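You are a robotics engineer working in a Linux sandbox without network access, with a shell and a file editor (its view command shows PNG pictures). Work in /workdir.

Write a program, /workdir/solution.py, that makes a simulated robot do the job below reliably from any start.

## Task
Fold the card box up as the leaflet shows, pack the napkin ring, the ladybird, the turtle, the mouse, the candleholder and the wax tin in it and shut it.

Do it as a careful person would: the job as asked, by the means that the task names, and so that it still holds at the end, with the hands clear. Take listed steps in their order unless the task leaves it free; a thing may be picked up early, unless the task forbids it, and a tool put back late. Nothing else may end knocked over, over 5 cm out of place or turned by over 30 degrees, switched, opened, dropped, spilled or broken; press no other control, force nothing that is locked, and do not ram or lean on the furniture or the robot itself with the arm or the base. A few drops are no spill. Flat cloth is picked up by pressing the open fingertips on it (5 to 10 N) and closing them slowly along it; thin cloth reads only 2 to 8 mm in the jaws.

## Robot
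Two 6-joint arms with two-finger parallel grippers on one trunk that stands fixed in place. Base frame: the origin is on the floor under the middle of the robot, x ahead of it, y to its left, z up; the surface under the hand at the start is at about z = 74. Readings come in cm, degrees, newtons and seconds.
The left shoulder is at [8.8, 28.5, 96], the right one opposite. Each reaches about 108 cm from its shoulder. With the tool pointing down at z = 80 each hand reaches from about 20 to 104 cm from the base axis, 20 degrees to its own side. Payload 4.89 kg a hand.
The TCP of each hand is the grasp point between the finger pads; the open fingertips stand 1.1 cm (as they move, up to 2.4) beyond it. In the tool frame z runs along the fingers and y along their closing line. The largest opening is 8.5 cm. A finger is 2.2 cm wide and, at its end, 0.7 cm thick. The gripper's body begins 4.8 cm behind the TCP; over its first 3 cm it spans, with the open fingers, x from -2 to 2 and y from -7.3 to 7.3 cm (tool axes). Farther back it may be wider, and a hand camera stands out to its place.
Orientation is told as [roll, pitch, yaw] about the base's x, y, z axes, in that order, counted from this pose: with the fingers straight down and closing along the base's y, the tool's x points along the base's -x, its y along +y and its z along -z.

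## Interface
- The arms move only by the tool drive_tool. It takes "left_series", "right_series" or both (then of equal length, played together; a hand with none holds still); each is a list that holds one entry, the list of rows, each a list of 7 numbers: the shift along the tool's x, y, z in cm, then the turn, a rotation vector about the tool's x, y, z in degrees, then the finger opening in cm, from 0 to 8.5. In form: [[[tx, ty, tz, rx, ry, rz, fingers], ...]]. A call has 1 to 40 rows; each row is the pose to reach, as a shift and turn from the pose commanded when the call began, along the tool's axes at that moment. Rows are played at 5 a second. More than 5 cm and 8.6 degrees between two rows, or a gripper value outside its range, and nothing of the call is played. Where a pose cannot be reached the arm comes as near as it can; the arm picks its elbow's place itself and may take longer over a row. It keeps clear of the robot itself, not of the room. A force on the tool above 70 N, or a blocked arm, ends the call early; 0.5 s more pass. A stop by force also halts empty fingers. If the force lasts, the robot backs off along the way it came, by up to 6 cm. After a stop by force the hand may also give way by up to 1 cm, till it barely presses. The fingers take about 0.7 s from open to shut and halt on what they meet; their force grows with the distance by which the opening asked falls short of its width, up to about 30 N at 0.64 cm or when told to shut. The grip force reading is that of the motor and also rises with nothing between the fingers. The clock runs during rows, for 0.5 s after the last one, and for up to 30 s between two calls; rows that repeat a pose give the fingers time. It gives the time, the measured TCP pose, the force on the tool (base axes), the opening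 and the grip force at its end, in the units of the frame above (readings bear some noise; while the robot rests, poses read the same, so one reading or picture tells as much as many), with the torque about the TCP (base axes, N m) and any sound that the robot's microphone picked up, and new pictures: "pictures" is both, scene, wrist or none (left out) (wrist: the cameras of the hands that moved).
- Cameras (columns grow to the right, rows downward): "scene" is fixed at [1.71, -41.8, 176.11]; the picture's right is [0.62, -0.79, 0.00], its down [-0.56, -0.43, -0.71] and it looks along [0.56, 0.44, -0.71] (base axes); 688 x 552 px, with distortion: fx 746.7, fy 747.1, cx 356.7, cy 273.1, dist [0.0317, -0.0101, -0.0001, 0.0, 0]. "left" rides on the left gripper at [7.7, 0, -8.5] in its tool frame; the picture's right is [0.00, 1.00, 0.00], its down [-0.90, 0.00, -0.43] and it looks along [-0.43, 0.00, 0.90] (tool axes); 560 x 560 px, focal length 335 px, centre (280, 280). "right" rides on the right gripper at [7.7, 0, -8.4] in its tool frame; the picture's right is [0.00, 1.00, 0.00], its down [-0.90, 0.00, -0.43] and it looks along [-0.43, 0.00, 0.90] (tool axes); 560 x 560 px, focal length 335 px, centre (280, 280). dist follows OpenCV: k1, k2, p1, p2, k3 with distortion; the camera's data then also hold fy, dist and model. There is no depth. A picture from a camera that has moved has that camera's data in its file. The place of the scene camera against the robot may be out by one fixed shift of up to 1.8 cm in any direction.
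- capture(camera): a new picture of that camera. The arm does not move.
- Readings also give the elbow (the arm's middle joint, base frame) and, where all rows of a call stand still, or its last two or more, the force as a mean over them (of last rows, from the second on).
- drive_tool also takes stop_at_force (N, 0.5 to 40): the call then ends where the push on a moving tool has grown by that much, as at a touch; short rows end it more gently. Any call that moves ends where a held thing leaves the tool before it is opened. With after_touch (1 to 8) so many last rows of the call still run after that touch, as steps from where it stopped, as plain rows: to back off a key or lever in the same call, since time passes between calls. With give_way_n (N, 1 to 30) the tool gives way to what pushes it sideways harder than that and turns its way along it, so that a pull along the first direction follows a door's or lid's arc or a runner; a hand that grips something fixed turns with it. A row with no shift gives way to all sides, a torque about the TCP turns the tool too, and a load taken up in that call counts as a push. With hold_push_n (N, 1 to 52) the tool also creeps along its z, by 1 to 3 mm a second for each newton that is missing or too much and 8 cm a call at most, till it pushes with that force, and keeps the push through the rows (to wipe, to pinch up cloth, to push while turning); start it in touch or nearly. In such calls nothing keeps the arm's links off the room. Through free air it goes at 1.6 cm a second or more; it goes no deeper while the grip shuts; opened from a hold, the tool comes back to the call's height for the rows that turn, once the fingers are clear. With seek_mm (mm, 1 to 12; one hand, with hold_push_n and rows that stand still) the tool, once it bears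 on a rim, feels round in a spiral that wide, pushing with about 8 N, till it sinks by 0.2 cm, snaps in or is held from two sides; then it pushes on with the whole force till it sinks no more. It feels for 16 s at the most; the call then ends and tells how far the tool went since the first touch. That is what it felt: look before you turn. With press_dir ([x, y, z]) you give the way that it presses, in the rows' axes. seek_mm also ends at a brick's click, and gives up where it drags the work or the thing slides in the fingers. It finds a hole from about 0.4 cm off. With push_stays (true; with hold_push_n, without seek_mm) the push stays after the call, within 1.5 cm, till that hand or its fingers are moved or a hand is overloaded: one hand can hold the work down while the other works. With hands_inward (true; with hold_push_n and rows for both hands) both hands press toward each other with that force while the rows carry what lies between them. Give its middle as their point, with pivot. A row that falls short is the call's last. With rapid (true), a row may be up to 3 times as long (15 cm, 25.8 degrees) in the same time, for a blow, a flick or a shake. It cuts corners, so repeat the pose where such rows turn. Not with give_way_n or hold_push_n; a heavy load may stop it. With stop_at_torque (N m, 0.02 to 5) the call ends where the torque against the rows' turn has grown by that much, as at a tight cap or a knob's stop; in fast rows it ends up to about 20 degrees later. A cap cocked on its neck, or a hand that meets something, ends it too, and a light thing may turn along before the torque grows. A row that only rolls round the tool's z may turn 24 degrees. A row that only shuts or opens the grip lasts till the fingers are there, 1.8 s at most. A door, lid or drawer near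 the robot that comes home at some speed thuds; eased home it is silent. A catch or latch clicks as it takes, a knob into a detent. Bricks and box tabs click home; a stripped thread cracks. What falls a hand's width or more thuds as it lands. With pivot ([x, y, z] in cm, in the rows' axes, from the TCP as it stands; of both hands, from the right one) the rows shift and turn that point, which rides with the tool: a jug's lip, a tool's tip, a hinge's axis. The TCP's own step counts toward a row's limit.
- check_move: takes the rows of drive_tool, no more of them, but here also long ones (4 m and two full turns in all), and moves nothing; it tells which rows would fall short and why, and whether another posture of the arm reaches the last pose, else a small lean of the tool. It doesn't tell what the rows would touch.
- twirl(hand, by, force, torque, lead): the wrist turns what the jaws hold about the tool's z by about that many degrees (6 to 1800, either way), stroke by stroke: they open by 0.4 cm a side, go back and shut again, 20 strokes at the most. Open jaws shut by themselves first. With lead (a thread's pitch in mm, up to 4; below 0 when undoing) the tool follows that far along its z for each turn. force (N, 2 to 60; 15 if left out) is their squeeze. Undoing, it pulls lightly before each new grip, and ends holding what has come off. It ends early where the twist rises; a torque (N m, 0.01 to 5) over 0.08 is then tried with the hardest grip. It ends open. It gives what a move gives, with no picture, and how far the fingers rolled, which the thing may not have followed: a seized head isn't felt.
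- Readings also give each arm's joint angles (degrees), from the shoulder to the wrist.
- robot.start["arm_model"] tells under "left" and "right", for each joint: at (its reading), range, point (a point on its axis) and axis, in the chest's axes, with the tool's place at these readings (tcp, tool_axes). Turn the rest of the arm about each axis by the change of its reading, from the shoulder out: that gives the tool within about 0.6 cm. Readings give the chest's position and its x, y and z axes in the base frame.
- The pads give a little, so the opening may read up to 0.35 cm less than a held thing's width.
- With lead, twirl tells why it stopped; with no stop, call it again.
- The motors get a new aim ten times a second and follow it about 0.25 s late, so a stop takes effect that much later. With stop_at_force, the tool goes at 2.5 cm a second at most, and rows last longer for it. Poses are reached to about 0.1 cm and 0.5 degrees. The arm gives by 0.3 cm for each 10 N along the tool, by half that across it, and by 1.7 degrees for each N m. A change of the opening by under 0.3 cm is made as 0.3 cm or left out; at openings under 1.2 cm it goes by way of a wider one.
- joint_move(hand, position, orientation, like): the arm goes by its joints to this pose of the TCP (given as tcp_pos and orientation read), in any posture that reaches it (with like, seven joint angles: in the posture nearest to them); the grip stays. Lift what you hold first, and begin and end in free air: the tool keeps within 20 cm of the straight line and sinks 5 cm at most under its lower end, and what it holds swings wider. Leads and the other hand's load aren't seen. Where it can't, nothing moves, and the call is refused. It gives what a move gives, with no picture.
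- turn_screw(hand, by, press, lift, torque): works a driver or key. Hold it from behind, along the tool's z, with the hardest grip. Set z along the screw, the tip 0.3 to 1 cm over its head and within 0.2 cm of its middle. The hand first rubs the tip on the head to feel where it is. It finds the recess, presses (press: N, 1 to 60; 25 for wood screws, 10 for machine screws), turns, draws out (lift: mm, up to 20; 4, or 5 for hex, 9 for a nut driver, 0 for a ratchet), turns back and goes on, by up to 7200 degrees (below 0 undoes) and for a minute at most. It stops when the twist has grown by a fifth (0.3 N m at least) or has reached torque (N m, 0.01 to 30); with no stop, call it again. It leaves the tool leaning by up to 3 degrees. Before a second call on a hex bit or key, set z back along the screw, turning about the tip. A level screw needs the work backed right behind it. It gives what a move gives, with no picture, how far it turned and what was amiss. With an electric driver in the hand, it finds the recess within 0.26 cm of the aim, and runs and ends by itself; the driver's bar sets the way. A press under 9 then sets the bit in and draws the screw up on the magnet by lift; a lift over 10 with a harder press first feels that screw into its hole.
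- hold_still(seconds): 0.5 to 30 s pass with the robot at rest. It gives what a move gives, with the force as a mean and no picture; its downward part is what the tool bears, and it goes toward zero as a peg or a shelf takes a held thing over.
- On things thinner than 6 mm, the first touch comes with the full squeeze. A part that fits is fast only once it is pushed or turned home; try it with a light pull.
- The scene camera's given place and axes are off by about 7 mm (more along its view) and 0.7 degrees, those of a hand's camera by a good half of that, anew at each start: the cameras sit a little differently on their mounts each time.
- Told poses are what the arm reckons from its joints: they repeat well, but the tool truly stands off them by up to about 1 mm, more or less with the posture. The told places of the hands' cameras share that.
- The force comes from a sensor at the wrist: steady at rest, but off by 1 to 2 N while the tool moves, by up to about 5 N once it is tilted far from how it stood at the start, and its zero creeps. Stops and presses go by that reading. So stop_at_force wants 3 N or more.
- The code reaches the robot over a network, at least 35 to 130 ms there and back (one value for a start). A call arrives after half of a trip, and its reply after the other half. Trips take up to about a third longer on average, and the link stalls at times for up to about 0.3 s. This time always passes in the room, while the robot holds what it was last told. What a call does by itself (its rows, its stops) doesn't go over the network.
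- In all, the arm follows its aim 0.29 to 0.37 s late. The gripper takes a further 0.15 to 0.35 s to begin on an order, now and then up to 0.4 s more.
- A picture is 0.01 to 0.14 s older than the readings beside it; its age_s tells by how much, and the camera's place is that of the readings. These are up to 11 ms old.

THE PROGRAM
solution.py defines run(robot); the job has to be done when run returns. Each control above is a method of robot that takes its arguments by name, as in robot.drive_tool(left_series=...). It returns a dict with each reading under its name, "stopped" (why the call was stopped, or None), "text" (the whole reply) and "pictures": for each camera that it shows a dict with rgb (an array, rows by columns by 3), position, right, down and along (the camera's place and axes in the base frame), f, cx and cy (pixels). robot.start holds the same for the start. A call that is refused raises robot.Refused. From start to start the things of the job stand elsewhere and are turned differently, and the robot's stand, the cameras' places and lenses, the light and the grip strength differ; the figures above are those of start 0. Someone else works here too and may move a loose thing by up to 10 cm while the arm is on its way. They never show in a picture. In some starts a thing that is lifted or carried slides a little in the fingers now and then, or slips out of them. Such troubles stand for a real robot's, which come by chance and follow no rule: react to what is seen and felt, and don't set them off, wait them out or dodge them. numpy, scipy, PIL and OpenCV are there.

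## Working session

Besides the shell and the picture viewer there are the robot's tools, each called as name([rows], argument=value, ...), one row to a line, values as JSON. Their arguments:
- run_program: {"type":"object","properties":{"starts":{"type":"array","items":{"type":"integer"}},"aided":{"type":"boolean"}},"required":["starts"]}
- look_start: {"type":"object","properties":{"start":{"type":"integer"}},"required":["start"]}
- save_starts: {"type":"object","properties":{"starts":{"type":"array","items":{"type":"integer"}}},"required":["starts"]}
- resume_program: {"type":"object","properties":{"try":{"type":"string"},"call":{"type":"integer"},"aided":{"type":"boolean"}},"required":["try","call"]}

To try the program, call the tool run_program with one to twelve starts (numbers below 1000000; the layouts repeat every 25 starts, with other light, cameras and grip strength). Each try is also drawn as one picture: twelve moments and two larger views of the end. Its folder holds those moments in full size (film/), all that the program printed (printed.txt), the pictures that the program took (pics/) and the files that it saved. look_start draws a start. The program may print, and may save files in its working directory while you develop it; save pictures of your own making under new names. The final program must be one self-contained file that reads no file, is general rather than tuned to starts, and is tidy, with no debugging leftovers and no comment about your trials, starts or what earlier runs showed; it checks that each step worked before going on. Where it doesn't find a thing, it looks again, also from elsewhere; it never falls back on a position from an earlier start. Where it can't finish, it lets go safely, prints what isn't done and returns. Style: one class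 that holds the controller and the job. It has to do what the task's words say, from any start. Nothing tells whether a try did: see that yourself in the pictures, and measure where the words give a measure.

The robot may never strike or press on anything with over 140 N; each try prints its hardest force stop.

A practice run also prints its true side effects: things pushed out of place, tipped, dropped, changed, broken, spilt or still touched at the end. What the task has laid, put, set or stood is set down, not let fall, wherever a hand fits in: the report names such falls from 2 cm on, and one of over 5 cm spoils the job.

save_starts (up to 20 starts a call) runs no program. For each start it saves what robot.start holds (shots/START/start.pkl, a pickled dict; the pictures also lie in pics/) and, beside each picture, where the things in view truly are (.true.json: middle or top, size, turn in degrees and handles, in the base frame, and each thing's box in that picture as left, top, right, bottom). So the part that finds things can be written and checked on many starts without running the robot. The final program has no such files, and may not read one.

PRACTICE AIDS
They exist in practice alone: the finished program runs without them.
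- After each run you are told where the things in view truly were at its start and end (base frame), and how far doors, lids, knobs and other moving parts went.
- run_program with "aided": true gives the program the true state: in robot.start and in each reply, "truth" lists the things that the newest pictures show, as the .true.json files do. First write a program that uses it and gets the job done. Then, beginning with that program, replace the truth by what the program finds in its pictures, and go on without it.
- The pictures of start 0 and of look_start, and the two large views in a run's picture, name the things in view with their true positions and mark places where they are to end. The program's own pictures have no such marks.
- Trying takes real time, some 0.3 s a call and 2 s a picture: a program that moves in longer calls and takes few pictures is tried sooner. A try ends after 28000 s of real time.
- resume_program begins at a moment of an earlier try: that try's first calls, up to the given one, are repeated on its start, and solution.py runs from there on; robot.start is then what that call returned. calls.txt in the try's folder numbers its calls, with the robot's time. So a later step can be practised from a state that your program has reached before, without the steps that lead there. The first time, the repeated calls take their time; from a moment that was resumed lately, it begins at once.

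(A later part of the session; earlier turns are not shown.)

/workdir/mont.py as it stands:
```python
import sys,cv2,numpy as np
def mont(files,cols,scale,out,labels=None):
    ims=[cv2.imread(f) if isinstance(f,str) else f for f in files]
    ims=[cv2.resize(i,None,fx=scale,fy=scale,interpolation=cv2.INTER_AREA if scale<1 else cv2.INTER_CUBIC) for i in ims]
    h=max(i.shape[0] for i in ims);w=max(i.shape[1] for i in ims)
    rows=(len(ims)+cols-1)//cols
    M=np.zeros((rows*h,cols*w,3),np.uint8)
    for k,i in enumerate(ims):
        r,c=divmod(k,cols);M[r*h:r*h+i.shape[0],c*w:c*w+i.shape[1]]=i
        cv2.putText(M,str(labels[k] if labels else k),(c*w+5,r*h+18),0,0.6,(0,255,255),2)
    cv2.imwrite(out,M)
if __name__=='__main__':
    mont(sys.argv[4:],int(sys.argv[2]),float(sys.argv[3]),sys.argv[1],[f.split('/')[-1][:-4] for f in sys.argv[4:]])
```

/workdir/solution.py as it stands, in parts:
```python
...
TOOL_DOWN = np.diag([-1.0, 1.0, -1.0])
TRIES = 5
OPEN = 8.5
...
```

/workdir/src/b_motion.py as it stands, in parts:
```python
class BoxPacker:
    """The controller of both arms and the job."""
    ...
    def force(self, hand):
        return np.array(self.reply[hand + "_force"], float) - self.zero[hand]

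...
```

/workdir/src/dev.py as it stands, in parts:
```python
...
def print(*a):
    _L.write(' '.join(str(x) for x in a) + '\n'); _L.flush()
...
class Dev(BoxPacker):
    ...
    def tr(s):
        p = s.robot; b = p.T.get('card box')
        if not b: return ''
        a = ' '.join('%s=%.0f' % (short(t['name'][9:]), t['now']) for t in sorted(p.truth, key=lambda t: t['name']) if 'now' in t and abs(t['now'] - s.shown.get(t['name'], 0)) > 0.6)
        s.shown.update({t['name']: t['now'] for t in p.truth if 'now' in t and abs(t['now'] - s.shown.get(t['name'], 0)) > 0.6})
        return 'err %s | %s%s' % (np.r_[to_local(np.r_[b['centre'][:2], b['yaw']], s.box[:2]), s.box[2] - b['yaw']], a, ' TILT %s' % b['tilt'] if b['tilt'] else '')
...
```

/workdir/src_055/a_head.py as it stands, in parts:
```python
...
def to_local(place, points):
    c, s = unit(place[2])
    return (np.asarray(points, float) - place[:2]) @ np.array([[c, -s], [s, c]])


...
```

```bash
cd /workdir && for d in runs/056*; do echo "== $d"; grep -E "Trying|DROP|FAILED|FORCE|Error|File|short|Not done|packed and|real|Taking|STOP.*(force|block)" $d/log.txt | cut -c1-140; done
```

```text
== runs/056_start70
   DROP candleholder [ 9.51 -6.94] 7.046973551543587
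Trying to pack the candleholder: test drop.
   DROP wax tin [-5.4 -2.7] 7.04951195176524
Trying to pack the wax tin: test drop.
The box is packed and shut.
#534 t1138 real 780 err [0.19 0.23 0.15] | 
== runs/056_start71
   DROP napkin ring [ 8.83 -5.24] 7.039860175125142
Trying to pack the napkin ring: test drop.
   DROP mouse [-0.4 -3.4] 7.041674989286619
Trying to pack the mouse: test drop.
The box is packed and shut.
#487 t1043 real 708 err [0.16 0.03 0.15] | BW=87
== runs/056_start72
   DROP mouse [ 0.69 -5.55] 7.04170041058228
Trying to pack the mouse: test drop.
   DROP candleholder [ 7.  -5.3] 7.048854235967099
Trying to pack the candleholder: test drop.
The box is packed and shut.
#482 t1020 real 702 err [0.07 0.09 0.32] | BW=87
== runs/056_start73
   DROP napkin ring [ 7.07 -9.38] 7.045348218530961
Trying to pack the napkin ring: test drop.
   DROP mouse [ 0.12 -6.08] 7.045858010586642
Trying to pack the mouse: test drop.
The box is packed and shut.
#504 t1083 real 751 err [0.15 0.22 0.06] | BW=87 LBE=89
== runs/056_start76
   DROP ladybird [-1.21 -2.1 ] 5.877817459634514
Trying to pack the ladybird: test drop.
   DROP candleholder [5.65 2.49] 6.780002358907822
Trying to pack the candleholder: test drop.
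The box is packed and shut.
#485 t1040 real 763 err [0.12 0.   0.58] | BW=87 LBE=89
== runs/056_start78
   DROP ladybird [-3.59  2.67] 6.780376076975969
Trying to pack the ladybird: test drop.
Trying to pack the turtle: stopped in row 4 (right hand): the held thing left the tool; the commanded pose is now the measured one.
The box is packed and shut.
#487 t1046 real 739 err [0.06 0.11 0.1 ] | BW=87 LBE=89 RBE=89
== runs/056_start82
Trying to pack the napkin ring: the napkin ring is not properly in the fingers.
   DROP napkin ring [ 4.11 -8.39] 7.040540927165935
Trying to pack the napkin ring: test drop.
   DROP turtle [ 5.76 -7.03] 7.038236257692901
Trying to pack the turtle: test drop.
The box is packed and shut.
#532 t1152 real 808 err [ 0.07  0.11 -0.26] | BW=87 LBE=89 RBE=89
== runs/056_start87
   DROP ladybird [ 1.01 -6.37] 7.040109197221128
Trying to pack the ladybird: test drop.
   DROP turtle [ 4.59 -6.01] 7.0359120588504425
Trying to pack the turtle: test drop.
   #496 t1094 FIT FAILED [78.82  4.92 -0.06] err [-0.29  5.53 -1.06] | BW=44 lid=20 LF=70 WT=85
Trying to shut the lid: the box does not look as expected.
   #511 t1111 FIT FAILED [78.82  4.92 -0.06] err [-0.29  5.53 -1.06] | IW=94 RLW=77
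   #544 t1188 FIT FAILED [79.09 -0.75  1.05] err [-0.32  5.37 -0.95] | LF=74
Trying to shut the lid: the box does not look as expected.
   #559 t1205 FIT FAILED [79.09 -0.75  1.05] err [-0.32  5.37 -0.95] | 
   #559 t1205 FIT FAILED [ 79.   -5.5 -90. ] err [ -0.58   0.62 -92.  ] | 
Trying to shut the lid: the box does not look as expected.
   #574 t1222 FIT FAILED [ 79.   -5.5 -90. ] err [ -0.58   0.62 -92.  ] | RLW=76
   #574 t1222 FIT FAILED [  80.    -0.5 -180. ] err [   0.6     5.58 -182.  ] | 
Trying to shut the lid: the box does not look as expected.
   #589 t1239 FIT FAILED [  80.    -0.5 -180. ] err [   0.6     5.58 -182.  ] | 
   #589 t1239 FIT FAILED [ 79.   -4.5 -90. ] err [ -0.54   1.62 -92.  ] | 
Trying to shut the lid: the box does not look as expected.
Not done: shut the lid.
#598 t1256 real 890 err [ -0.54   1.62 -92.  ] | 
```

```bash
cd /workdir && for k in 72 73 76 78 82; do echo == $k; grep -A7 "DROP" runs/056_start$k/log.txt | grep -E "DROP|find|picked|release|survey" | cut -c1-150; done; grep -A12 "^#.*shut the lid" runs/056_start87/log.txt | cut -c1-170; sed -n 466,500p runs/056_start87/calls.txt | tr '\n' ';'
```

```text
== 72
   DROP mouse [ 0.69 -5.55] 7.04170041058228
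   #372 t810 release [ 0.69 -5.55  7.04] [-85.88   0.     0.  ] w 0.0 F [-0.1, 0.1, -0.6]
   #388 t829 survey [68.89 11.7  -0.27] edge 58.5 n(74,9) l(64,16) t(70,16) c(79,-12) w(67,-17) m(70,7)
   #396 t845 find candleholder 0.96 [ 78.85 -11.85  24.  ] err [0.15 0.05] 28 z75.0 tilt 0
   DROP candleholder [ 7.  -5.3] 7.048854235967099
   #403 t865 release [ 7.   -5.3   7.05] [7.48 0.   0.  ] w 0.0 F [-0.3, -0.4, -1.2]
   #419 t883 survey [68.81 11.36 -1.63] edge 58.5 n(75,9) l(64,16) t(70,16) m(70,7) w(67,-17) c(76,5)
   #427 t898 find wax tin 0.97 [ 66.85 -16.9    0.  ] err [0.15 0.1 ] -83 z74.9 tilt 0
== 73
   DROP napkin ring [ 7.07 -9.38] 7.045348218530961
   #324 t691 release [ 7.07 -9.38  7.05] [-0.2  0.   0. ] w 0.0 F [-0.2, -0.4, 0.1]
   #340 t713 survey [69.11 10.02 -0.29] edge 58.5 c(85,-30) l(65,-21) t(97,-27) w(78,-22) n(76,-6) m(67,-10)
   #344 t723 find napkin ring 0.94 [75.5 -6.2  0. ] err [-0.1  0.2] 0 z75.0 tilt 180
   #347 t730 picked napkin ring right sq [75.5  -6.2  76.56 15.   -0.   -0.    0.  ] w 4.2
   #350 t743 release [ 5.61 -2.65  0.31] [0.  0.1 0.1] w 4.2 F [0.0, 0.0, 1.2]
   DROP mouse [ 0.12 -6.08] 7.045858010586642
   #409 t882 release [ 0.12 -6.08  7.05] [80.64  0.    0.  ] w 0.0 F [0.0, -0.7, 0.5]
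   #425 t901 survey [69.11 10.03 -0.34] edge 58.5 n(75,8) l(65,14) t(70,14) c(85,-30) w(78,-22) m(72,6)
   #433 t918 find candleholder 0.96 [ 84.85 -29.95   3.  ] err [0.15 0.05] 30 z75.0 tilt 0
== 76
   DROP ladybird [-1.21 -2.1 ] 5.877817459634514
   #324 t696 release [-1.21 -2.1   5.88] [-73.84   0.     0.  ] w 0.0 F [0.3, 0.3, 0.5]
   #340 t714 survey [69.26 10.16 -0.77] edge 58.5 n(75,8) c(82,-34) t(89,-23) w(72,-34) l(68,8) m(62,-26)
   #347 t733 picked ladybird right sq [ 67.9    8.2   76.96 108.     0.    -0.     0.  ] w 2.97
   #350 t744 release [-4.59  4.3   0.06] [89.5 -0.2 -0.1] w 2.97 F [0.2, 0.0, 0.7]
   DROP candleholder [5.65 2.49] 6.780002358907822
   #402 t873 release [5.65 2.49 6.78] [-0.21  0.    0.  ] w 0.0 F [0.5, 0.0, -0.1]
   #418 t892 survey [69.23 10.15 -0.71] edge 58.5 n(75,7) l(65,14) t(70,14) m(69,8) w(72,-34) c(75,13)
   #429 t912 find wax tin 0.98 [ 72.15 -34.35   0.  ] err [ 0.05 -0.05] -76 z74.9 tilt 0
== 78
   DROP ladybird [-3.59  2.67] 6.780376076975969
   #304 t655 release [-3.59  2.67  6.78] [-87.44   0.     0.  ] w 0.0 F [0.1, -1.0, 0.6]
   #320 t674 survey [69.16 14.99  0.06] edge 58.5 n(75,12) c(75,-22) t(85,-27) w(74,-13) l(66,18) m(86,-12)
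   #328 t694 picked ladybird right sq [65.4  18.05 76.98 99.    0.   -0.    0.  ] w 2.99
   #331 t704 release [-4.6   4.3   0.04] [90.5 -0.1  0.2] w 2.99 F [-0.2, -0.4, 1.1]
== 82
   DROP napkin ring [ 4.11 -8.39] 7.040540927165935
   #328 t708 release [ 4.11 -8.39  7.04] [0.37 0.   0.  ] w 0.0 F [-1.1, -0.9, -2.4]
   #344 t728 survey [68.91 15.85  0.43] edge 58.5 c(86,-22) l(64,-10) t(97,-20) w(69,-28) n(71,-2) m(96,-9)
   #348 t738 find napkin ring 0.94 [71.1 -2.   0. ] err [-0.1 -0. ] 32 z75.0 tilt 180
   #351 t746 picked napkin ring right sq [71.1  -2.   76.57 15.   -0.   -0.    0.  ] w 4.23
   #354 t758 release [ 5.56 -2.7   0.42] [ 0.7 -0.   0.1] w 4.23 F [0.2, -0.4, -1.3]
   DROP turtle [ 5.76 -7.03] 7.038236257692901
   #398 t863 release [ 5.76 -7.03  7.04] [82.82  0.    0.  ] w 0.0 F [0.2, 0.0, -1.7]
   #422 t892 survey [68.96 15.83  0.47] edge 58.5 n(74,13) l(64,20) c(86,-22) w(69,-28) t(72,11) m(97,-10)
   #430 t912 find mouse 0.79 [ 96.75  -9.65 126.  ] err [0.45 0.05] -2 z75.0 tilt 0
#464 t1018 shut the lid
   #470 t1031 fit [78.82  4.92 -0.06]   err [ 0.02 -0.08 -0.06] | IW=96 WT=83
   #496 t1094 FIT FAILED [78.82  4.92 -0.06] err [-0.29  5.53 -1.06] | BW=44 lid=20 LF=70 WT=85
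Trying to shut the lid: the box does not look as expected.
   #511 t1111 FIT FAILED [78.82  4.92 -0.06] err [-0.29  5.53 -1.06] | IW=94 RLW=77
   #511 t1111 fit [79.11 -0.6   1.04]   err [-0.09  0.    0.04] | 
   #511 t1111 survey [79.11 -0.6   1.04] edge 68.0 n(84,3) l(74,9) t(84,-1) m(78,2) c(84,8) w(73,2)
   #517 t1125 fit [79.09 -0.75  1.05]   err [-0.11 -0.15  0.05] | RS=89
   STOP 522 stopped in row 4 (left hand): the held thing left the tool; the commanded pose is now the measured one
   #544 t1188 FIT FAILED [79.09 -0.75  1.05] err [-0.32  5.37 -0.95] | LF=74
Trying to shut the lid: the box does not look as expected.
   #559 t1205 FIT FAILED [79.09 -0.75  1.05] err [-0.32  5.37 -0.95] | 
   #559 t1205 FIT FAILED [ 79.   -5.5 -90. ] err [ -0.58   0.62 -92.  ] | 
466 1024.0 s drive_tool;467 1025.8 s drive_tool;468 1030.3 s drive_tool;469 1031.3 s drive_tool;470 1031.4 s capture;471 1037.7 s drive_tool;472 1039.3 s drive_tool;473 1048.0 s drive_tool;474 1050.2 s drive_tool;475 1051.8 s drive_tool;476 1053.7 s drive_tool;477 1055.3 s drive_tool;478 1058.8 s drive_tool;479 1060.4 s drive_tool;480 1061.5 s drive_tool;481 1062.9 s drive_tool;482 1064.2 s drive_tool;483 1065.8 s drive_tool;484 1067.7 s drive_tool;485 1068.9 s drive_tool;486 1071.6 s drive_tool;487 1074.2 s drive_tool;488 1075.2 s drive_tool;489 1079.5 s drive_tool;490 1083.5 s drive_tool;491 1084.4 s drive_tool;492 1084.5 s capture;493 1089.1 s drive_tool;494 1093.1 s drive_tool;495 1094.0 s drive_tool;496 1094.1 s capture;497 1096.1 s hold_still;498 1097.3 s drive_tool;499 1098.8 s drive_tool;500 1099.9 s drive_tool;
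```

View /workdir/runs/056_start87/film.png

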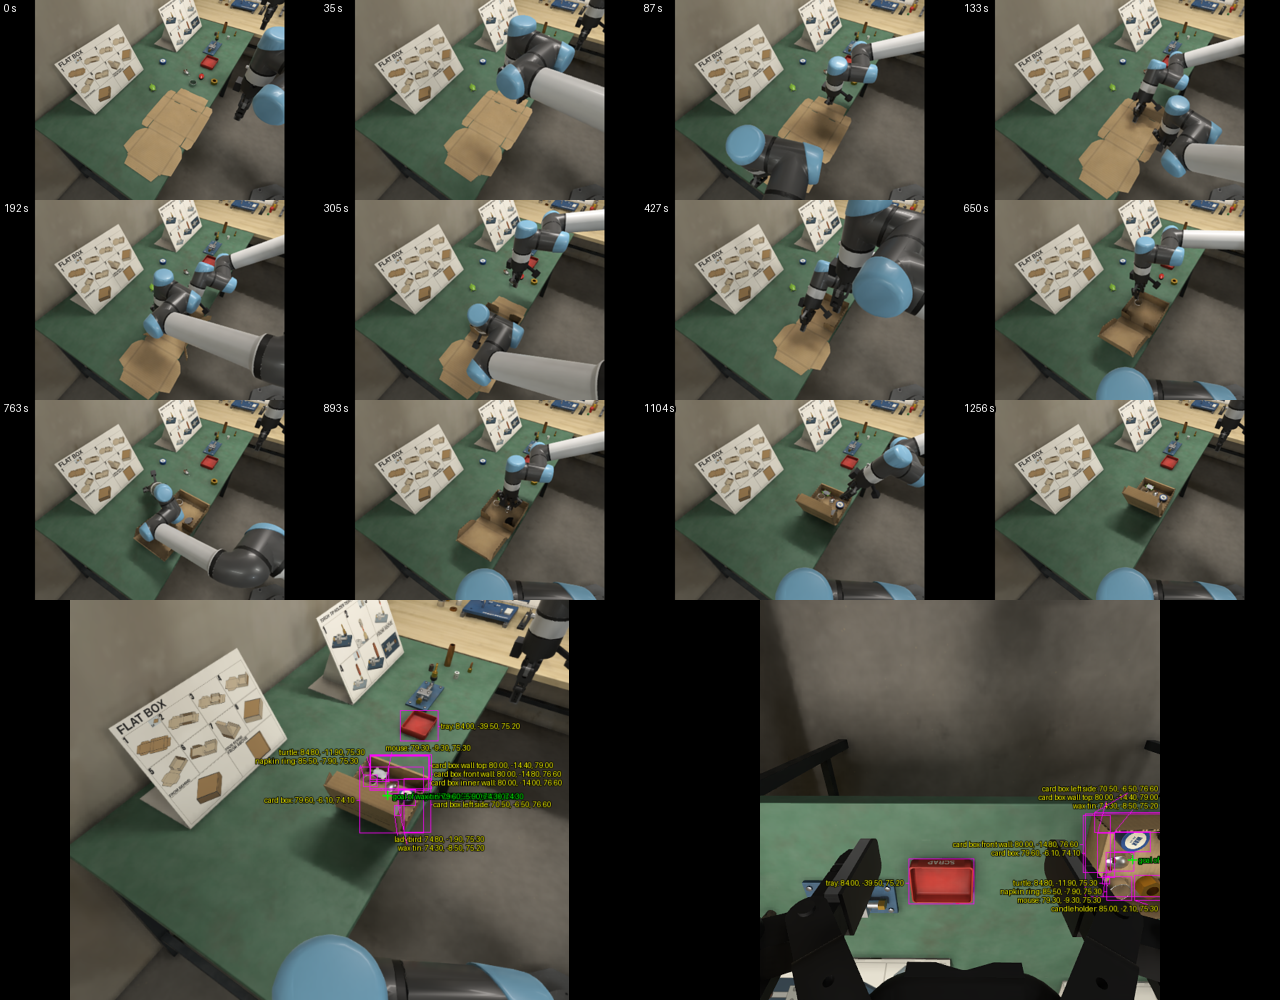

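```bash
cd /workdir && for k in 70 71; do echo == $k; grep -A9 "DROP" runs/056_start$k/log.txt | grep -E "DROP|find|picked|release|survey" | cut -c1-150; done; ./mk dev 4 "" 056_start87 464; sed -i 's/^TRIES = 5$/TRIES = 1/' solution.py
```

```text
== 70
   DROP candleholder [ 9.51 -6.94] 7.046973551543587
   #391 t865 release [ 9.51 -6.94  7.05] [-4.97  0.    0.  ] w 0.0 F [-0.2, -1.2, 0.4]
   #407 t883 survey [68.09  9.88 -1.61] edge 58.5 n(74,7) l(64,14) t(70,14) m(69,7) w(68,-20) c(80,3)
   #411 t892 find candleholder 0.70 [80.21  3.61 87.29] err [0.41 0.11] 5 z75.8 tilt 90
   #414 t896 find candleholder 0.70 [80.27  3.66 94.97] err [0.47 0.16] 13 z75.8 tilt 90
   #417 t903 picked candleholder right any [ 80.27   3.66  76.61 -10.03  -0.     0.     0.  ] w 4.11
   #420 t913 release [ 16.9  -14.42   0.01] [-9.8   0.12  0.08] w 4.11 F [-0.9, -0.6, 0.8]
   DROP wax tin [-5.4 -2.7] 7.04951195176524
   #459 t992 release [-5.4  -2.7   7.05] [-1.57  0.    0.  ] w 0.0 F [-0.4, -1.2, 0.2]
   #475 t1010 survey [68.09  9.86 -1.62] edge 58.5 n(74,7) l(64,14) t(69,13) m(68,7) c(74,13) w(63,8)
   #482 t1026 picked wax tin right sq [62.75  7.45 76.81 15.   -0.   -0.    0.  ] w 4.37
   #485 t1036 release [-5.33 -2.63  0.04] [-1.6  -0.19  0.21] w 4.37 F [0.0, -0.1, 2.1]
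== 71
   DROP napkin ring [ 8.83 -5.24] 7.039860175125142
   #308 t657 release [ 8.83 -5.24  7.04] [4.47 0.   0.  ] w 0.0 F [0.6, 0.4, 0.1]
   #324 t676 survey [69.    9.85 -0.03] edge 58.5 c(88,-25) l(74,-7) t(61,-25) w(68,-10) n(73,5) m(82,-12)
   #331 t694 picked napkin ring right sq [72.65  5.1  76.9  90.   -0.   -0.    0.  ] w 4.23
   #334 t705 release [ 5.57 -2.68  0.01] [179.9   0.1  -0. ] w 4.23 F [-0.1, 0.7, 0.7]
   #343 t723 find ladybird 0.96 [ 74.6  -7.  156. ] err [-0.2  0.2] 1 z74.9 tilt 0
   DROP mouse [-0.4 -3.4] 7.041674989286619
   #381 t823 release [-0.4  -3.4   7.04] [-90.03   0.     0.  ] w 0.0 F [0.7, 0.2, 0.1]
   #397 t842 survey [69.03  9.85  0.05] edge 58.5 n(74,7) l(65,14) t(70,14) c(88,-25) w(68,-10) m(69,6)
   #404 t860 picked mouse right sq [69.    6.25 77.   84.   -0.   -0.    0.  ] w 2.67
   #407 t869 release [-0.39 -3.47  0.01] [89.6  0.1  0.1] w 2.67 F [-0.2, 0.6, 1.2]
   #416 t885 find candleholder 0.95 [ 88.25 -24.75  24.  ] err [0.15 0.05] -33 z75.0 tilt 0
1475 solution.py
```

resume_program(try="056_start87", call=464, aided=true)

```text
start 87: the program ran to its end; ended at 1109 s after 41 calls; force stops 0; side effects: spoon turtle was dropped, not set down; turtle was let fall 5 cm into its place; picture: runs/057_start87/film.png
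truly, at the start (base frame, cm): card box middle [80.4, 9.1, 74.1], turned -1.0 degrees; napkin ring middle [84.5, -16.4, 75.0], turned 4.0 degrees; card box inside top [80.4, 9.3, 74.3], turned -1.0 degrees; ladybird middle [82.9, -24.9, 74.9], turned -73.0 degrees; turtle middle [103.0, -0.7, 74.9], turned -39.0 degrees; mouse middle [92.3, -23.2, 75.0], turned 148.0 degrees; candleholder middle [74.4, -24.1, 75.0], turned 23.0 degrees; wax tin middle [110.3, -23.8, 74.9], turned -23.0 degrees; card box left side middle [68.8, 9.3, 74.1], turned to -0.0 degrees (shut 90.0, open 0.0); card box left back ear middle [69.0, 20.3, 74.1], turned to 0.0 degrees (shut 90.0, open 0.0); card box left front ear middle [68.7, -2.0, 74.1], turned to -0.0 degrees (shut 90.0, open 0.0); card box left lid wing middle [70.1, 31.2, 74.1], turned to 0.0 degrees (shut 90.0, open 0.0); card box back wall middle [80.5, 20.2, 74.1], turned to -0.0 degrees (shut 90.0, open 0.0); card box front wall middle [80.2, -2.0, 74.1], turned to -0.0 degrees (shut 90.0, open 0.0); tray middle [84.0, -39.5, 75.2], turned -90.0 degrees; card box wall top middle [80.2, -4.7, 74.1], turned to -0.0 degrees (shut 90.0, open 0.0)
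truly, at the end (base frame, cm): card box middle [79.1, -0.7, 74.1], turned 1.0 degrees; napkin ring middle [84.9, -2.6, 75.3], turned 7.0 degrees; card box inside top [79.1, -0.5, 74.3], turned 1.0 degrees; ladybird middle [74.3, 3.5, 75.3], turned -110.0 degrees; turtle middle [84.1, -6.7, 75.2], turned 0.0 degrees; mouse middle [78.5, -3.9, 75.3], turned 83.0 degrees; candleholder middle [84.5, 2.9, 75.3], turned 30.0 degrees; wax tin middle [73.6, -3.1, 75.2], turned -23.0 degrees; tray middle [84.0, -39.5, 75.2], turned -90.0 degrees; card box left front ear middle [72.9, -9.1, 76.6], turned to 89.6 degrees (shut 90.0, open 0.0); card box wall top middle [79.2, -9.0, 79.0], turned to 83.6 degrees (shut 90.0, open 0.0); card box front wall middle [79.2, -9.4, 76.6], turned to 89.4 degrees (shut 90.0, open 0.0); card box inner wall middle [79.2, -8.6, 76.7], turned to 95.5 degrees (shut 90.0, open 0.0); card box left side middle [69.9, -0.8, 76.6], turned to 89.8 degrees (shut 90.0, open 0.0); card box right front ear middle [85.4, -8.9, 76.6], turned to 89.9 degrees (shut 90.0, open 0.0); card box lid flap middle [78.8, 16.9, 93.7], turned to 69.5 degrees (shut 90.0, open 0.0)
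truly, parts that move: card box left side turns from 90 (shut) to 0 (open) degrees: -0 at the start, -1 to 159.1 on the way, 89.8 at the end; card box left back ear turns from 90 (shut) to 0 (open) degrees: 0 at the start, -72.8 to 161.1 on the way, 91.9 at the end; card box left front ear turns from 90 (shut) to 0 (open) degrees: -0 at the start, -72.8 to 157.6 on the way, 89.6 at the end; card box left lid wing turns from 90 (shut) to 0 (open) degrees: 0 at the start, 0 to 158 on the way, 91.7 at the end; card box back wall turns from 90 (shut) to 0 (open) degrees: -0 at the start, -0.2 to 90.8 on the way, 44.5 at the end; card box front wall turns from 90 (shut) to 0 (open) degrees: -0 at the start, -0.1 to 90.6 on the way, 89.4 at the end; card box wall top turns from 90 (shut) to 0 (open) degrees: -0 at the start, -0.3 to 98 on the way, 83.6 at the end; card box lid turns from 90 (shut) to 0 (open) degrees: 0 at the start, -0.2 to 41.9 on the way, 20.6 at the end
```

```bash
cd /workdir && ./L 170 | head -40
```

```text
/workdir/runs/057_start87
#464 t1018 shut the lid
      #465 t1021  r[ 0.02 -7.88 11.45] F[-0.1  1.2 -0.4] g0.00  FW=90 IW=97 LBE=92 LFE=90 LS=90 RFE=90 RS=90 WT=82
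      #466 t1024  r[-0.01 -7.94  6.02] F[ 0.2  0.3 -0.4] g0.00  
      #467 t1025  r[-0.03 -7.95  5.4 ] F[-0.1 -0.1 16. ] g0.00  
      #468 t1030  l[-0.07 15.98 26.89] F[ 0.5  1.1 -0.7] g8.32  
      #469 t1031  l[-0.07 16.   26.9 ] F[ 0.2  1.1 -0.7] g8.32  
   #470 t1031 fit [78.81  4.97 -0.07]   err [ 0.01 -0.03 -0.07] | 
      #471 t1037  l[ 0.   35.04  8.  ] F[ 2.7  0.7 -1. ] g0.00  LF=58
      #472 t1039  l[ 0.04 26.8   1.78] F[ 1.9 10.8  2.1] g0.00  FW=90 IW=96 LFE=91 LLW=92 lid=2 LF=62 RFE=91 WT=84
      #473 t1048  l[0.04 6.97 7.2 ] F[ 1.8  3.2 -0.9] g7.00  BW=91 lid=39 RBE=90
      #474 t1050  l[0.08 6.46 7.32] F[ 1.4  6.6 15.3] g7.36  lid=42 RBE=95
      #475 t1051  r[ -0.01 -16.03   9.03] F[-0.2  0.5 -0.4] g0.00  FW=89 LBE=97 RBE=97 RLW=76
      #476 t1053  l[0.1  5.85 6.14] F[2.2 5.1 7.3] g7.45  RBE=96
      #477 t1055  r[ -0.   -10.42   9.11] F[-0.1 -0.  -0.1] g0.00  LF=59
      #478 t1058  r[-0.06 -7.25  6.92] F[-0.3 -0.8 -0.2] g0.00  LFE=90
      #479 t1060  l[0.08 5.61 5.73] F[2.2 3.9 5.6] g7.39 r[-0.04 -7.53  6.1 ] F[-0.4 -0.2  0.2] g0.00  
      #480 t1061  l[0.1  5.64 5.79] F[0.7 4.8 7.9] g7.39 r[ 0.05 -7.69  5.69] F[-0.6 -0.1  0.3] g0.00  
      #481 t1062  l[0.14 5.6  5.88] F[ 2.1  5.7 10.6] g7.39 r[ 0.01 -7.88  5.6 ] F[-0.7  0.7  0.4] g0.00  
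      #482 t1064  l[0.18 5.64 5.96] F[-1.   9.7 16.1] g7.45 r[ 0.01 -8.06  5.58] F[ 0.1 -1.4 -0.1] g0.00  RFE=90
      #483 t1065  r[ -0.   -11.02   7.05] F[-0.3  0.5 -0.1] g0.00  
      #484 t1067  l[0.08 5.42 4.96] F[-0.2  3.4  6.3] g7.28  LBE=96 LF=58 RBE=95
      #485 t1068  r[ 0.02 -7.35  7.1 ] F[ 1.5 -3.6 -0.5] g0.00  lid=32 LF=112
      #486 t1071  r[-0.   -7.27  5.04] F[ 0.2 -1.4  1.4] g0.00  LBE=92 lid=36 RBE=92
      #487 t1074  l[ 0.02 14.01 19.97] F[ 0.6  0.8 -0.6] g7.03  LF=70 RS=89
      #488 t1075  r[-0.03 -7.23  5.96] F[-0.2  0.3 -0.1] g0.00  
      #489 t1079  r[-18.64 -41.09  23.97] F[0.8 0.4 1.2] g8.51  BW=53 lid=23 RBE=86
      #490 t1083  l[ 0.04  3.99 23.98] F[ 1.1  1.  -0.5] g8.51  BW=44 lid=21
      #491 t1084  l[ 0.03  3.98 23.99] F[ 1.1  0.9 -0.5] g8.51  
      #493 t1089  l[-18.86  51.06  24.06] F[ 1.2  0.4 -0.5] g8.51  
      #494 t1093  r[-7.15 -2.96 17.99] F[ 1.  -0.5  3.2] g8.51  
      #495 t1094  r[-7.16 -2.96 18.  ] F[ 1.1 -0.6  3.2] g8.51  
   #496 t1094 FIT FAILED [78.81  4.97 -0.07] err [-0.19  5.67 -1.07] | 
Trying to shut the lid: the box does not look as expected.
      #498 t1097  l[-18.83  51.01  24.06] F[ 0.6  0.2 -0.4] g8.51  
      #499 t1098  l[-18.83  51.01  24.05] F[ 0.9  0.1 -0.6] g8.51  
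      #500 t1100  l[-18.83  51.01  24.06] F[ 0.6  0.1 -0.4] g8.51  
      #501 t1101  r[-7.16 -2.97 18.  ] F[ 1.  -0.6  3.2] g8.51  
      #502 t1102  r[-7.16 -2.97 18.  ] F[ 1.  -0.7  3.2] g8.51  
      #503 t1103  r[-7.16 -2.97 18.  ] F[ 0.6 -0.8  3. ] g8.51  
```

```bash
cd /workdir && for d in runs/055* runs/056*; do echo $d $(grep -oE "back=[0-9]+" $d/log.txt | tail -1) $(grep -oE "(BW|lid|LF)=-?[0-9]+" $d/log.txt | tail -7 | tr '\n' ' '); done; grep -n "def lid\|def shut" -A32 base.py | grep -nE "26\.5|32|35" | head; ls runs | grep -E "04[3-7]" | tr '\n' ' '; grep -A14 "^#.*shut the lid" runs/043*/log.txt | cut -c1-170 | head -30
```

```text
runs/055_start46 back=24 LF=60 lid=92 LF=87 BW=87
runs/055_start47 back=22 LF=58 lid=93 LF=87 BW=87
runs/055_start48 back=24 LF=60 BW=22 lid=2 lid=93 LF=87 BW=87
runs/055_start49 back=23 LF=58 BW=23 lid=92 LF=87
runs/055_start50 back=23 LF=57 BW=21 lid=2 BW=87 lid=93 LF=87
runs/055_start52 back=24 LF=60 BW=22 lid=2 LF=58 lid=92 LF=87 BW=87
runs/055_start53 back=23 LF=58 lid=93 LF=87 BW=87
runs/055_start55 back=24 LF=58 lid=92 LF=87 BW=87
runs/055_start56 back=24 LF=59 lid=92 LF=87 BW=87
runs/055_start59 back=23 LF=59 LF=58 lid=92 LF=87 BW=87
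runs/055_start66 back=24 LF=58 lid=93 LF=87 BW=87
runs/055_start69 back=24 LF=60 lid=93 LF=87 BW=87
runs/056_start70 back=23 LF=57 BW=22 lid=2 LF=56 BW=87 lid=93 LF=87
runs/056_start71 back=22 LF=59 BW=23 lid=93 LF=87 BW=87
runs/056_start72 back=22 LF=59 BW=22 lid=-1 lid=92 LF=87 BW=87
runs/056_start73 back=24 LF=58 BW=22 lid=2 lid=93 LF=87 BW=87
runs/056_start76 back=24 LF=59 BW=22 lid=2 lid=93 LF=87 BW=87
runs/056_start78 back=24 LF=58 BW=22 lid=2 lid=93 LF=87 BW=87
runs/056_start82 back=24 LF=58 lid=2 BW=22 lid=93 LF=87 BW=87
runs/056_start87 back=24 lid=2 lid=0 LF=58 BW=44 lid=20 LF=70 LF=74
18:259-        c.go(h,c.tip((0,32,1.8),R),c.tip((0,26.5,1.8),R)); c.rep('under')
31:272-        c=s; h='right'; c.show=H; R=c.ori(90,50,90); Rr=c.ori(0,35,-90)
38:295-        c.go(h,c.tip((0,32,1.5),R),c.tip((0,26.5,1.5),R)); c.rep('under')
49:306-        for a in (35,55,75,98,120,138):
63:320-        c.go('right',c.tip((0,-11,7),Rr),step=1); c.rep('off')
64:321-        for t in (176,179):
65:322-            c.go(h,K(t),turn=1); c.rep('k%d'%t)
66:323-        c.go('right',c.tip((0,-10,9),Rr),c.tip((0,-7.2,7),Rr)); c.rep('over')
67:324-        for z in (5.8,5.4,5.0):
043_start3 044_start0 044_start12 044_start16 044_start9 045_start9 046_start9 047_start9 #449 t922 shut the lid
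      #452 t929  r[-0.06 -7.97  5.25] F[ 0.3  0.1 12. ] g0.00  
   #455 t934 fit [68.97 10.49 -0.64]   err [-0.03  0.09  0.36] | 
      #457 t942  l[-0.03 26.48  1.52] F[-2.7 -4.4  6.6] g0.00  
      #461 t956  l[0.04 5.7  5.58] F[-1.7 -1.3  5.1] g7.07  BW=90 lid=71 RBE=90
      #464 t963  l[0.05 5.68 5.44] F[-1.8  0.6  5.5] g7.07 r[-0.02 -7.57  6.16] F[ 0.6 -2.5  0.4] g0.00  BW=86 lid=79 LF=98 RBE=89
      #465 t964  l[0.04 5.62 5.33] F[-1.  -0.   4.2] g7.07 r[-0.02 -7.74  5.65] F[ 0.5 -2.3 -0.3] g0.00  lid=80 LF=96
      #466 t965  l[0.04 5.54 5.28] F[-2.4  0.9  7.2] g7.11 r[-0.05 -7.95  5.56] F[ 1.  -1.8 -1.2] g0.00  BW=87 lid=82 LF=92
      #467 t966  l[0.03 5.46 5.04] F[-1.2 -0.4  4.8] g7.07 r[-0.08 -8.06  5.55] F[ 0.7  0.1 -0.4] g0.00  BW=87 lid=85
      #469 t970  l[0.05 5.41 4.7 ] F[-1.3 -0.   4. ] g7.07  lid=91 LF=88
      #471 t973  r[-0.06 -7.25  5.29] F[-0.6  0.1  4.7] g0.00  lid=92 LF=87
   #481 t994 FIT FAILED [68.97 10.49 -0.64] err [-0.03  0.09  0.36] | 
Trying to shut the lid: the box does not look as expected.
   #493 t1007 fit [68.91 10.47 -0.71]   err [-0.09  0.07  0.29] | 
   #493 t1007 survey [68.91 10.47 -0.71] edge 58.5 n(75,8) l(65,15) t(70,14) m(68,7) c(74,14) w(63,8)
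```

```bash
cd /workdir && ls runs/057_start87/film; sed -n 1,3p runs/057_start87/calls.txt; python3 mont.py v/a.png 4 0.5 runs/057_start87/film/*.png 2>&1 | tail -1
```

```text
00_0s.png
01_35s.png
02_76s.png
03_133s.png
04_192s.png
05_274s.png
06_379s.png
07_528s.png
08_685s.png
09_847s.png
10_990s.png
11_1109s.png
1 1.1 s drive_tool
2 2.3 s drive_tool
3 4.8 s drive_tool
```

```bash
cd /workdir && cat > exp_lid.py <<'EOF'

_play = BoxPacker.play
def play(s, paths, *a, **k):
    if list(paths) == ['left'] and getattr(s, 'slow', 0):
        P = paths['left']
        if len(P) == 2: P = np.vstack([[P[0]], np.linspace(P[0], P[1], 5)[1:]]); n = 1
        elif len(P) > 30: n = 4
        else: return _play(s, paths, *a, **k)
        for i in range(0, len(P), n):
            _play(s, {'left': P[i:i + n]}, *a, **k)
            r = s.robot.capture(camera='scene'); b = s.robot.T['card box']
            print('      box', to_local(s.box, b['centre'][:2]), s.tr().split('|')[-1], 'RF', s.force('right'))
        if n == 4: raise KeyError
        return False
    return _play(s, paths, *a, **k)
BoxPacker.play = play
_sw = BoxPacker.swing_lid
def sw(s): s.slow = 1; _sw(s)
BoxPacker.swing_lid = sw
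EOF
TRIES=1 EXP=exp_lid.py ./mk dev 4 "" 056_start87 464
```

```text
1494 solution.py
```

resume_program(try="056_start87", call=464, aided=true)

```text
start 87: the program ran to its end; ended at 1063 s after 39 calls; force stops 0; side effects: order box roll is still touched; order box lid is still touched; spoon turtle was dropped, not set down; turtle was let fall 5 cm into its place; picture: runs/058_start87/film.png
truly, at the start (base frame, cm): card box middle [80.4, 9.1, 74.1], turned -1.0 degrees; napkin ring middle [84.5, -16.4, 75.0], turned 4.0 degrees; card box inside top [80.4, 9.3, 74.3], turned -1.0 degrees; ladybird middle [82.9, -24.9, 74.9], turned -73.0 degrees; turtle middle [103.0, -0.7, 74.9], turned -39.0 degrees; mouse middle [92.3, -23.2, 75.0], turned 148.0 degrees; candleholder middle [74.4, -24.1, 75.0], turned 23.0 degrees; wax tin middle [110.3, -23.8, 74.9], turned -23.0 degrees; card box left side middle [68.8, 9.3, 74.1], turned to -0.0 degrees (shut 90.0, open 0.0); card box left back ear middle [69.0, 20.3, 74.1], turned to 0.0 degrees (shut 90.0, open 0.0); card box left front ear middle [68.7, -2.0, 74.1], turned to -0.0 degrees (shut 90.0, open 0.0); card box left lid wing middle [70.1, 31.2, 74.1], turned to 0.0 degrees (shut 90.0, open 0.0); card box back wall middle [80.5, 20.2, 74.1], turned to -0.0 degrees (shut 90.0, open 0.0); card box front wall middle [80.2, -2.0, 74.1], turned to -0.0 degrees (shut 90.0, open 0.0); tray middle [84.0, -39.5, 75.2], turned -90.0 degrees; card box wall top middle [80.2, -4.7, 74.1], turned to -0.0 degrees (shut 90.0, open 0.0)
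truly, at the end (base frame, cm): card box middle [78.8, 4.8, 74.1], turned 0.0 degrees; napkin ring middle [84.5, 2.5, 75.3], turned 6.0 degrees; card box inside top [78.8, 5.0, 74.3], turned 0.0 degrees; ladybird middle [74.1, 8.8, 75.3], turned -110.0 degrees; turtle middle [83.7, -1.3, 75.2], turned 0.0 degrees; mouse middle [78.2, 1.5, 75.3], turned 82.0 degrees; candleholder middle [84.3, 8.2, 75.3], turned 29.0 degrees; wax tin middle [73.3, 2.3, 75.2], turned -24.0 degrees; card box wall top middle [78.8, -3.4, 79.0], turned to 83.9 degrees (shut 90.0, open 0.0); card box front wall middle [78.8, -3.8, 76.6], turned to 90.5 degrees (shut 90.0, open 0.0); card box inner wall middle [78.8, -3.1, 76.6], turned to 95.2 degrees (shut 90.0, open 0.0); card box lid middle [78.8, 8.0, 85.0], turned to 41.4 degrees (shut 90.0, open 0.0); card box back wall middle [78.8, 13.5, 76.6], turned to 90.7 degrees (shut 90.0, open 0.0); card box left front ear middle [72.5, -3.5, 76.6], turned to 90.1 degrees (shut 90.0, open 0.0); card box right back ear middle [85.3, 13.0, 76.6], turned to 93.5 degrees (shut 90.0, open 0.0); card box left back ear middle [72.4, 13.0, 76.5], turned to 93.3 degrees (shut 90.0, open 0.0)
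truly, parts that move: card box left side turns from 90 (shut) to 0 (open) degrees: -0 at the start, -0 to 89.8 on the way, 89.8 at the end; card box left back ear turns from 90 (shut) to 0 (open) degrees: 0 at the start, 0 to 93.3 on the way, 93.3 at the end; card box left front ear turns from 90 (shut) to 0 (open) degrees: -0 at the start, -0 to 90.1 on the way, 90.1 at the end; card box left lid wing turns from 90 (shut) to 0 (open) degrees: 0 at the start, 0 to 91.7 on the way, 91.7 at the end; card box back wall turns from 90 (shut) to 0 (open) degrees: -0 at the start, -0 to 90.7 on the way, 90.7 at the end; card box front wall turns from 90 (shut) to 0 (open) degrees: -0 at the start, -0 to 90.5 on the way, 90.5 at the end; card box wall top turns from 90 (shut) to 0 (open) degrees: -0 at the start, -0 to 83.9 on the way, 83.9 at the end; card box right side turns from 90 (shut) to 0 (open) degrees: 90.1 at the start, 90.1 to 90.1 on the way, 90.1 at the end
```

```bash
cd /workdir && ./L 150 | grep -vE "File|^    [a-z_]" | head -50; ls runs/058*/pics | grep png | tr '\n' ' '
```

```text
/workdir/runs/058_start87
#464 t1018 shut the lid
      #465 t1021  r[ 0.02 -7.9  11.47] F[-0.1  1.1 -0.3] g0.00  BW=17 FW=90 IW=97 LBE=92 LS=90 RBE=86 RS=90 WT=82
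      #466 t1024  r[ 0.05 -7.93  5.99] F[ 0.3  0.4 -0.4] g0.00  
      #467 t1025  r[ 0.02 -7.9   5.4 ] F[ 2.7  1.4 17.1] g0.00  
      #468 t1030  l[-0.07 15.95 26.92] F[ 0.6  1.2 -0.7] g8.32  
      #469 t1031  l[-0.07 15.97 26.93] F[ 0.3  1.1 -0.7] g8.32  
   #470 t1031 fit [78.81  4.96 -0.07]   err [ 0.01 -0.04 -0.07] | LFE=90
      #471 t1038  l[ 0.04 35.09  7.97] F[ 2.7  0.6 -0.7] g0.00  LF=58
      #472 t1039  l[-0.01 31.93  1.53] F[ 2.7  0.6 -1.1] g0.00  
      box [-0.01  0.04]   RF [-0.3  0.5 16.5]
      #474 t1040  l[ 0.04 30.65  1.56] F[ 2.8  1.  -1.7] g0.00  
      box [-0.01  0.04]   RF [-0.1 -0.3 16.4]
      #476 t1041  l[ 0.01 29.22  1.5 ] F[ 2.8  0.7 -1.4] g0.00  LLW=92
      box [-0.01  0.04]   RF [ 0.  -0.3 16.3]
      #478 t1042  l[ 0.01 27.87  1.53] F[ 3.   1.2 -1.5] g0.00  RLW=80
      box [-0.01  0.04]  LF=59 RF [-0.3  0.2 16.3]
      #480 t1043  l[ 0.03 26.87  1.83] F[ 3.1 10.8  2. ] g0.00  FW=90 IW=95 lid=2 LF=62 WT=84
      box [-0.01 -0.16]   RF [ 0.3 -1.4 16. ]
      #482 t1045  l[-0.04 26.14  6.44] F[ 2.8  1.4 -1.5] g0.00  lid=3 LF=60
      box [-0.01 -0.16]   RF [ 0.3 -1.  15.5]
      #484 t1046  l[-0.   24.51  9.85] F[ 3.1  1.1 -2.6] g0.00  lid=5
      box [-0.01 -0.16]   RF [-0.1 -0.6 16. ]
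      #486 t1048  l[-0.02 22.2  12.85] F[ 2.8  1.2 -2.3] g0.00  lid=7
      box [-0.01 -0.16]   RF [ 0.3 -0.3 16. ]
      #488 t1050  l[-0.04 18.97 14.6 ] F[ 3.   1.5 -2. ] g0.20  lid=10
      box [-0.01 -0.16]   RF [ 0.1 -1.1 15.8]
      #490 t1052  l[-0.02 16.19 13.24] F[ 2.8  2.2 -1.3] g3.36  lid=12
      box [-0.01 -0.16]   RF [ 0.1 -0.4 16. ]
      #492 t1054  l[-0.04 13.72 10.92] F[ 2.9  2.3 -0.6] g6.47  BW=72
      box [-0.01 -0.16]   RF [-0.3 -1.1 16.6]
      #494 t1055  l[-0.05 11.13  8.95] F[ 3.1  2.3 -0.4] g7.00  BW=85 RBE=89
      box [-0.01 -0.16]   RF [ 0.  -0.6 16.1]
      #496 t1057  l[-0.03  9.65  8.32] F[ 3.3  3.  -0.4] g7.00  BW=90 lid=14 RBE=90
      box [-0.01 -0.16]   RF [ 0.1 -0.9 15.8]
      #498 t1059  l[-0.02  8.22  7.88] F[ 3.1  3.  -0.9] g7.00  lid=27
      box [-0.01 -0.16]   RF [ 0.  -1.  16.1]
      #500 t1060  l[-0.02  6.96  7.17] F[ 3.5  3.1 -0.6] g7.00  lid=40
      box [-0.01 -0.16]   RF [-0.1 -0.8 16.1]
      #502 t1063  l[0.1  6.36 6.96] F[3.7 3.8 9. ] g7.36  LBE=93 lid=42 RBE=94
      box [-0.01 -0.16]   RF [ 0.3 -0.8 15.6]
Traceback (most recent call last):
522_right.png 528_left.png 531_scene.png 533_scene.png 535_scene.png 537_scene.png 539_scene.png 541_scene.png 543_scene.png 545_scene.png 547_scene.png 549_scene.png 551_scene.png 553_scene.png 555_scene.png 557_scene.png 559_scene.png 561_scene.png 
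```

```bash
cd /workdir && grep -A60 "^#.*raise the back" runs/056_start87/log.txt | grep -E "DROP|picked|release|survey|RLW|BW|^#" | cut -c1-160 | head -34; grep -hoE "(RLW|LLW)=[0-9]+" runs/055*/log.txt | sort | uniq -c
```

```text
#267 t579 raise the back wall
#284 t618 pack the napkin ring
   #291 t634 picked napkin ring right sq [ 84.5  -16.35  76.54   0.    -0.    -0.     0.  ] w 4.23
   #294 t646 release [ 5.63 -2.72  0.32] [-0.1  0.   0.1] w 4.23 F [0.9, 0.2, 1.1]
#299 t653 pack the ladybird
   #306 t669 picked ladybird right sq [ 82.85 -24.6   76.65 -75.    -0.     0.     0.  ] w 2.97
   DROP ladybird [ 1.01 -6.37] 7.040109197221128
   #310 t682 release [ 1.01 -6.37  7.04] [-85.44   0.     0.  ] w 0.0 F [0.4, -0.2, -0.4]
   #326 t701 fit [78.46  4.78 -0.28]   err [-0.14 -0.02 -0.28] | BW=22 lid=2
   #326 t701 survey [78.46  4.78 -0.28] edge 68.0 n(84,2) c(74,-24) t(103,-0) w(110,-24) l(75,0) m(92,-23)
   #333 t719 picked ladybird right any [74.6   1.14 76.93 55.53 -0.   -0.    0.  ] w 3.19
   #336 t730 release [-4.55  4.28  0.09] [89.6 -0.1 -0.3] w 3.19 F [0.7, 0.1, 0.5]
#341 t740 pack the turtle
   #349 t763 picked turtle left any [101.92   0.06  76.41 138.   -37.9   34.13   0.  ] w 3.28
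   #352 t771 release [  9.29 -16.44   1.59] [138.1  -37.81  33.93] w 3.28 F [4.0, 0.0, -2.0]
   #364 t798 picked turtle right sq [ 86.7  -10.8   76.62 -27.    -0.     0.     0.  ] w 3.28
   DROP turtle [ 4.59 -6.01] 7.0359120588504425
   #368 t808 release [ 4.59 -6.01  7.04] [-58.62   0.     0.  ] w 0.0 F [0.9, 0.3, 0.1]
   #384 t827 fit [78.41  4.89 -5.4 ]   err [-0.09 -0.02 -0.4 ] | lid=0 LF=58 RLW=80
   #384 t827 survey [78.41  4.89 -5.4 ] edge 68.0 n(84,2) l(74,9) c(74,-24) w(110,-24) t(83,-2) m(92,-23)
   #399 t853 survey [78.73  5.   -0.35] edge 68.0 n(84,2) l(74,9) t(83,-2) c(74,-24) w(110,-24) m(92,-23)
#403 t862 pack the mouse
   #410 t877 picked mouse right sq [ 92.35 -23.    76.64 -24.    -0.     0.     0.  ] w 2.72
   #413 t893 release [-0.37 -3.33  0.31] [-90.1   0.1  -0. ] w 2.69 F [0.6, 0.8, 1.2]
#418 t902 pack the candleholder
   #425 t917 picked candleholder right sq [ 74.5 -24.1  76.6  -9.   -0.    0.    0. ] w 3.61
   #429 t934 release [5.73 3.36 0.42] [-0.83 -3.43 -2.25] w 3.61 F [1.3, 0.6, 1.4]
#434 t940 pack the wax tin
   #441 t960 picked wax tin right any [ 109.8   -23.98   76.33 -165.    -49.26  -13.2     0.  ] w 4.31
   #444 t970 release [ 14.52 -33.73  -0.02] [-164.8   -49.31  -13.4 ] w 4.31 F [2.6, 1.0, 4.4]
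   #452 t990 picked wax tin right sq [ 91.8  -29.1   76.49   0.    -0.    -0.     0.  ] w 4.37
   #456 t1007 release [-5.38 -2.64  0.3 ] [-0.7  0.   0.1] w 4.37 F [1.2, 0.2, 0.7]
#461 t1014 check the contents
#464 t1018 shut the lid
      1 LLW=91
      9 LLW=92
      6 LLW=93
      1 RLW=89
      6 RLW=90
      4 RLW=91
      1 RLW=93
```

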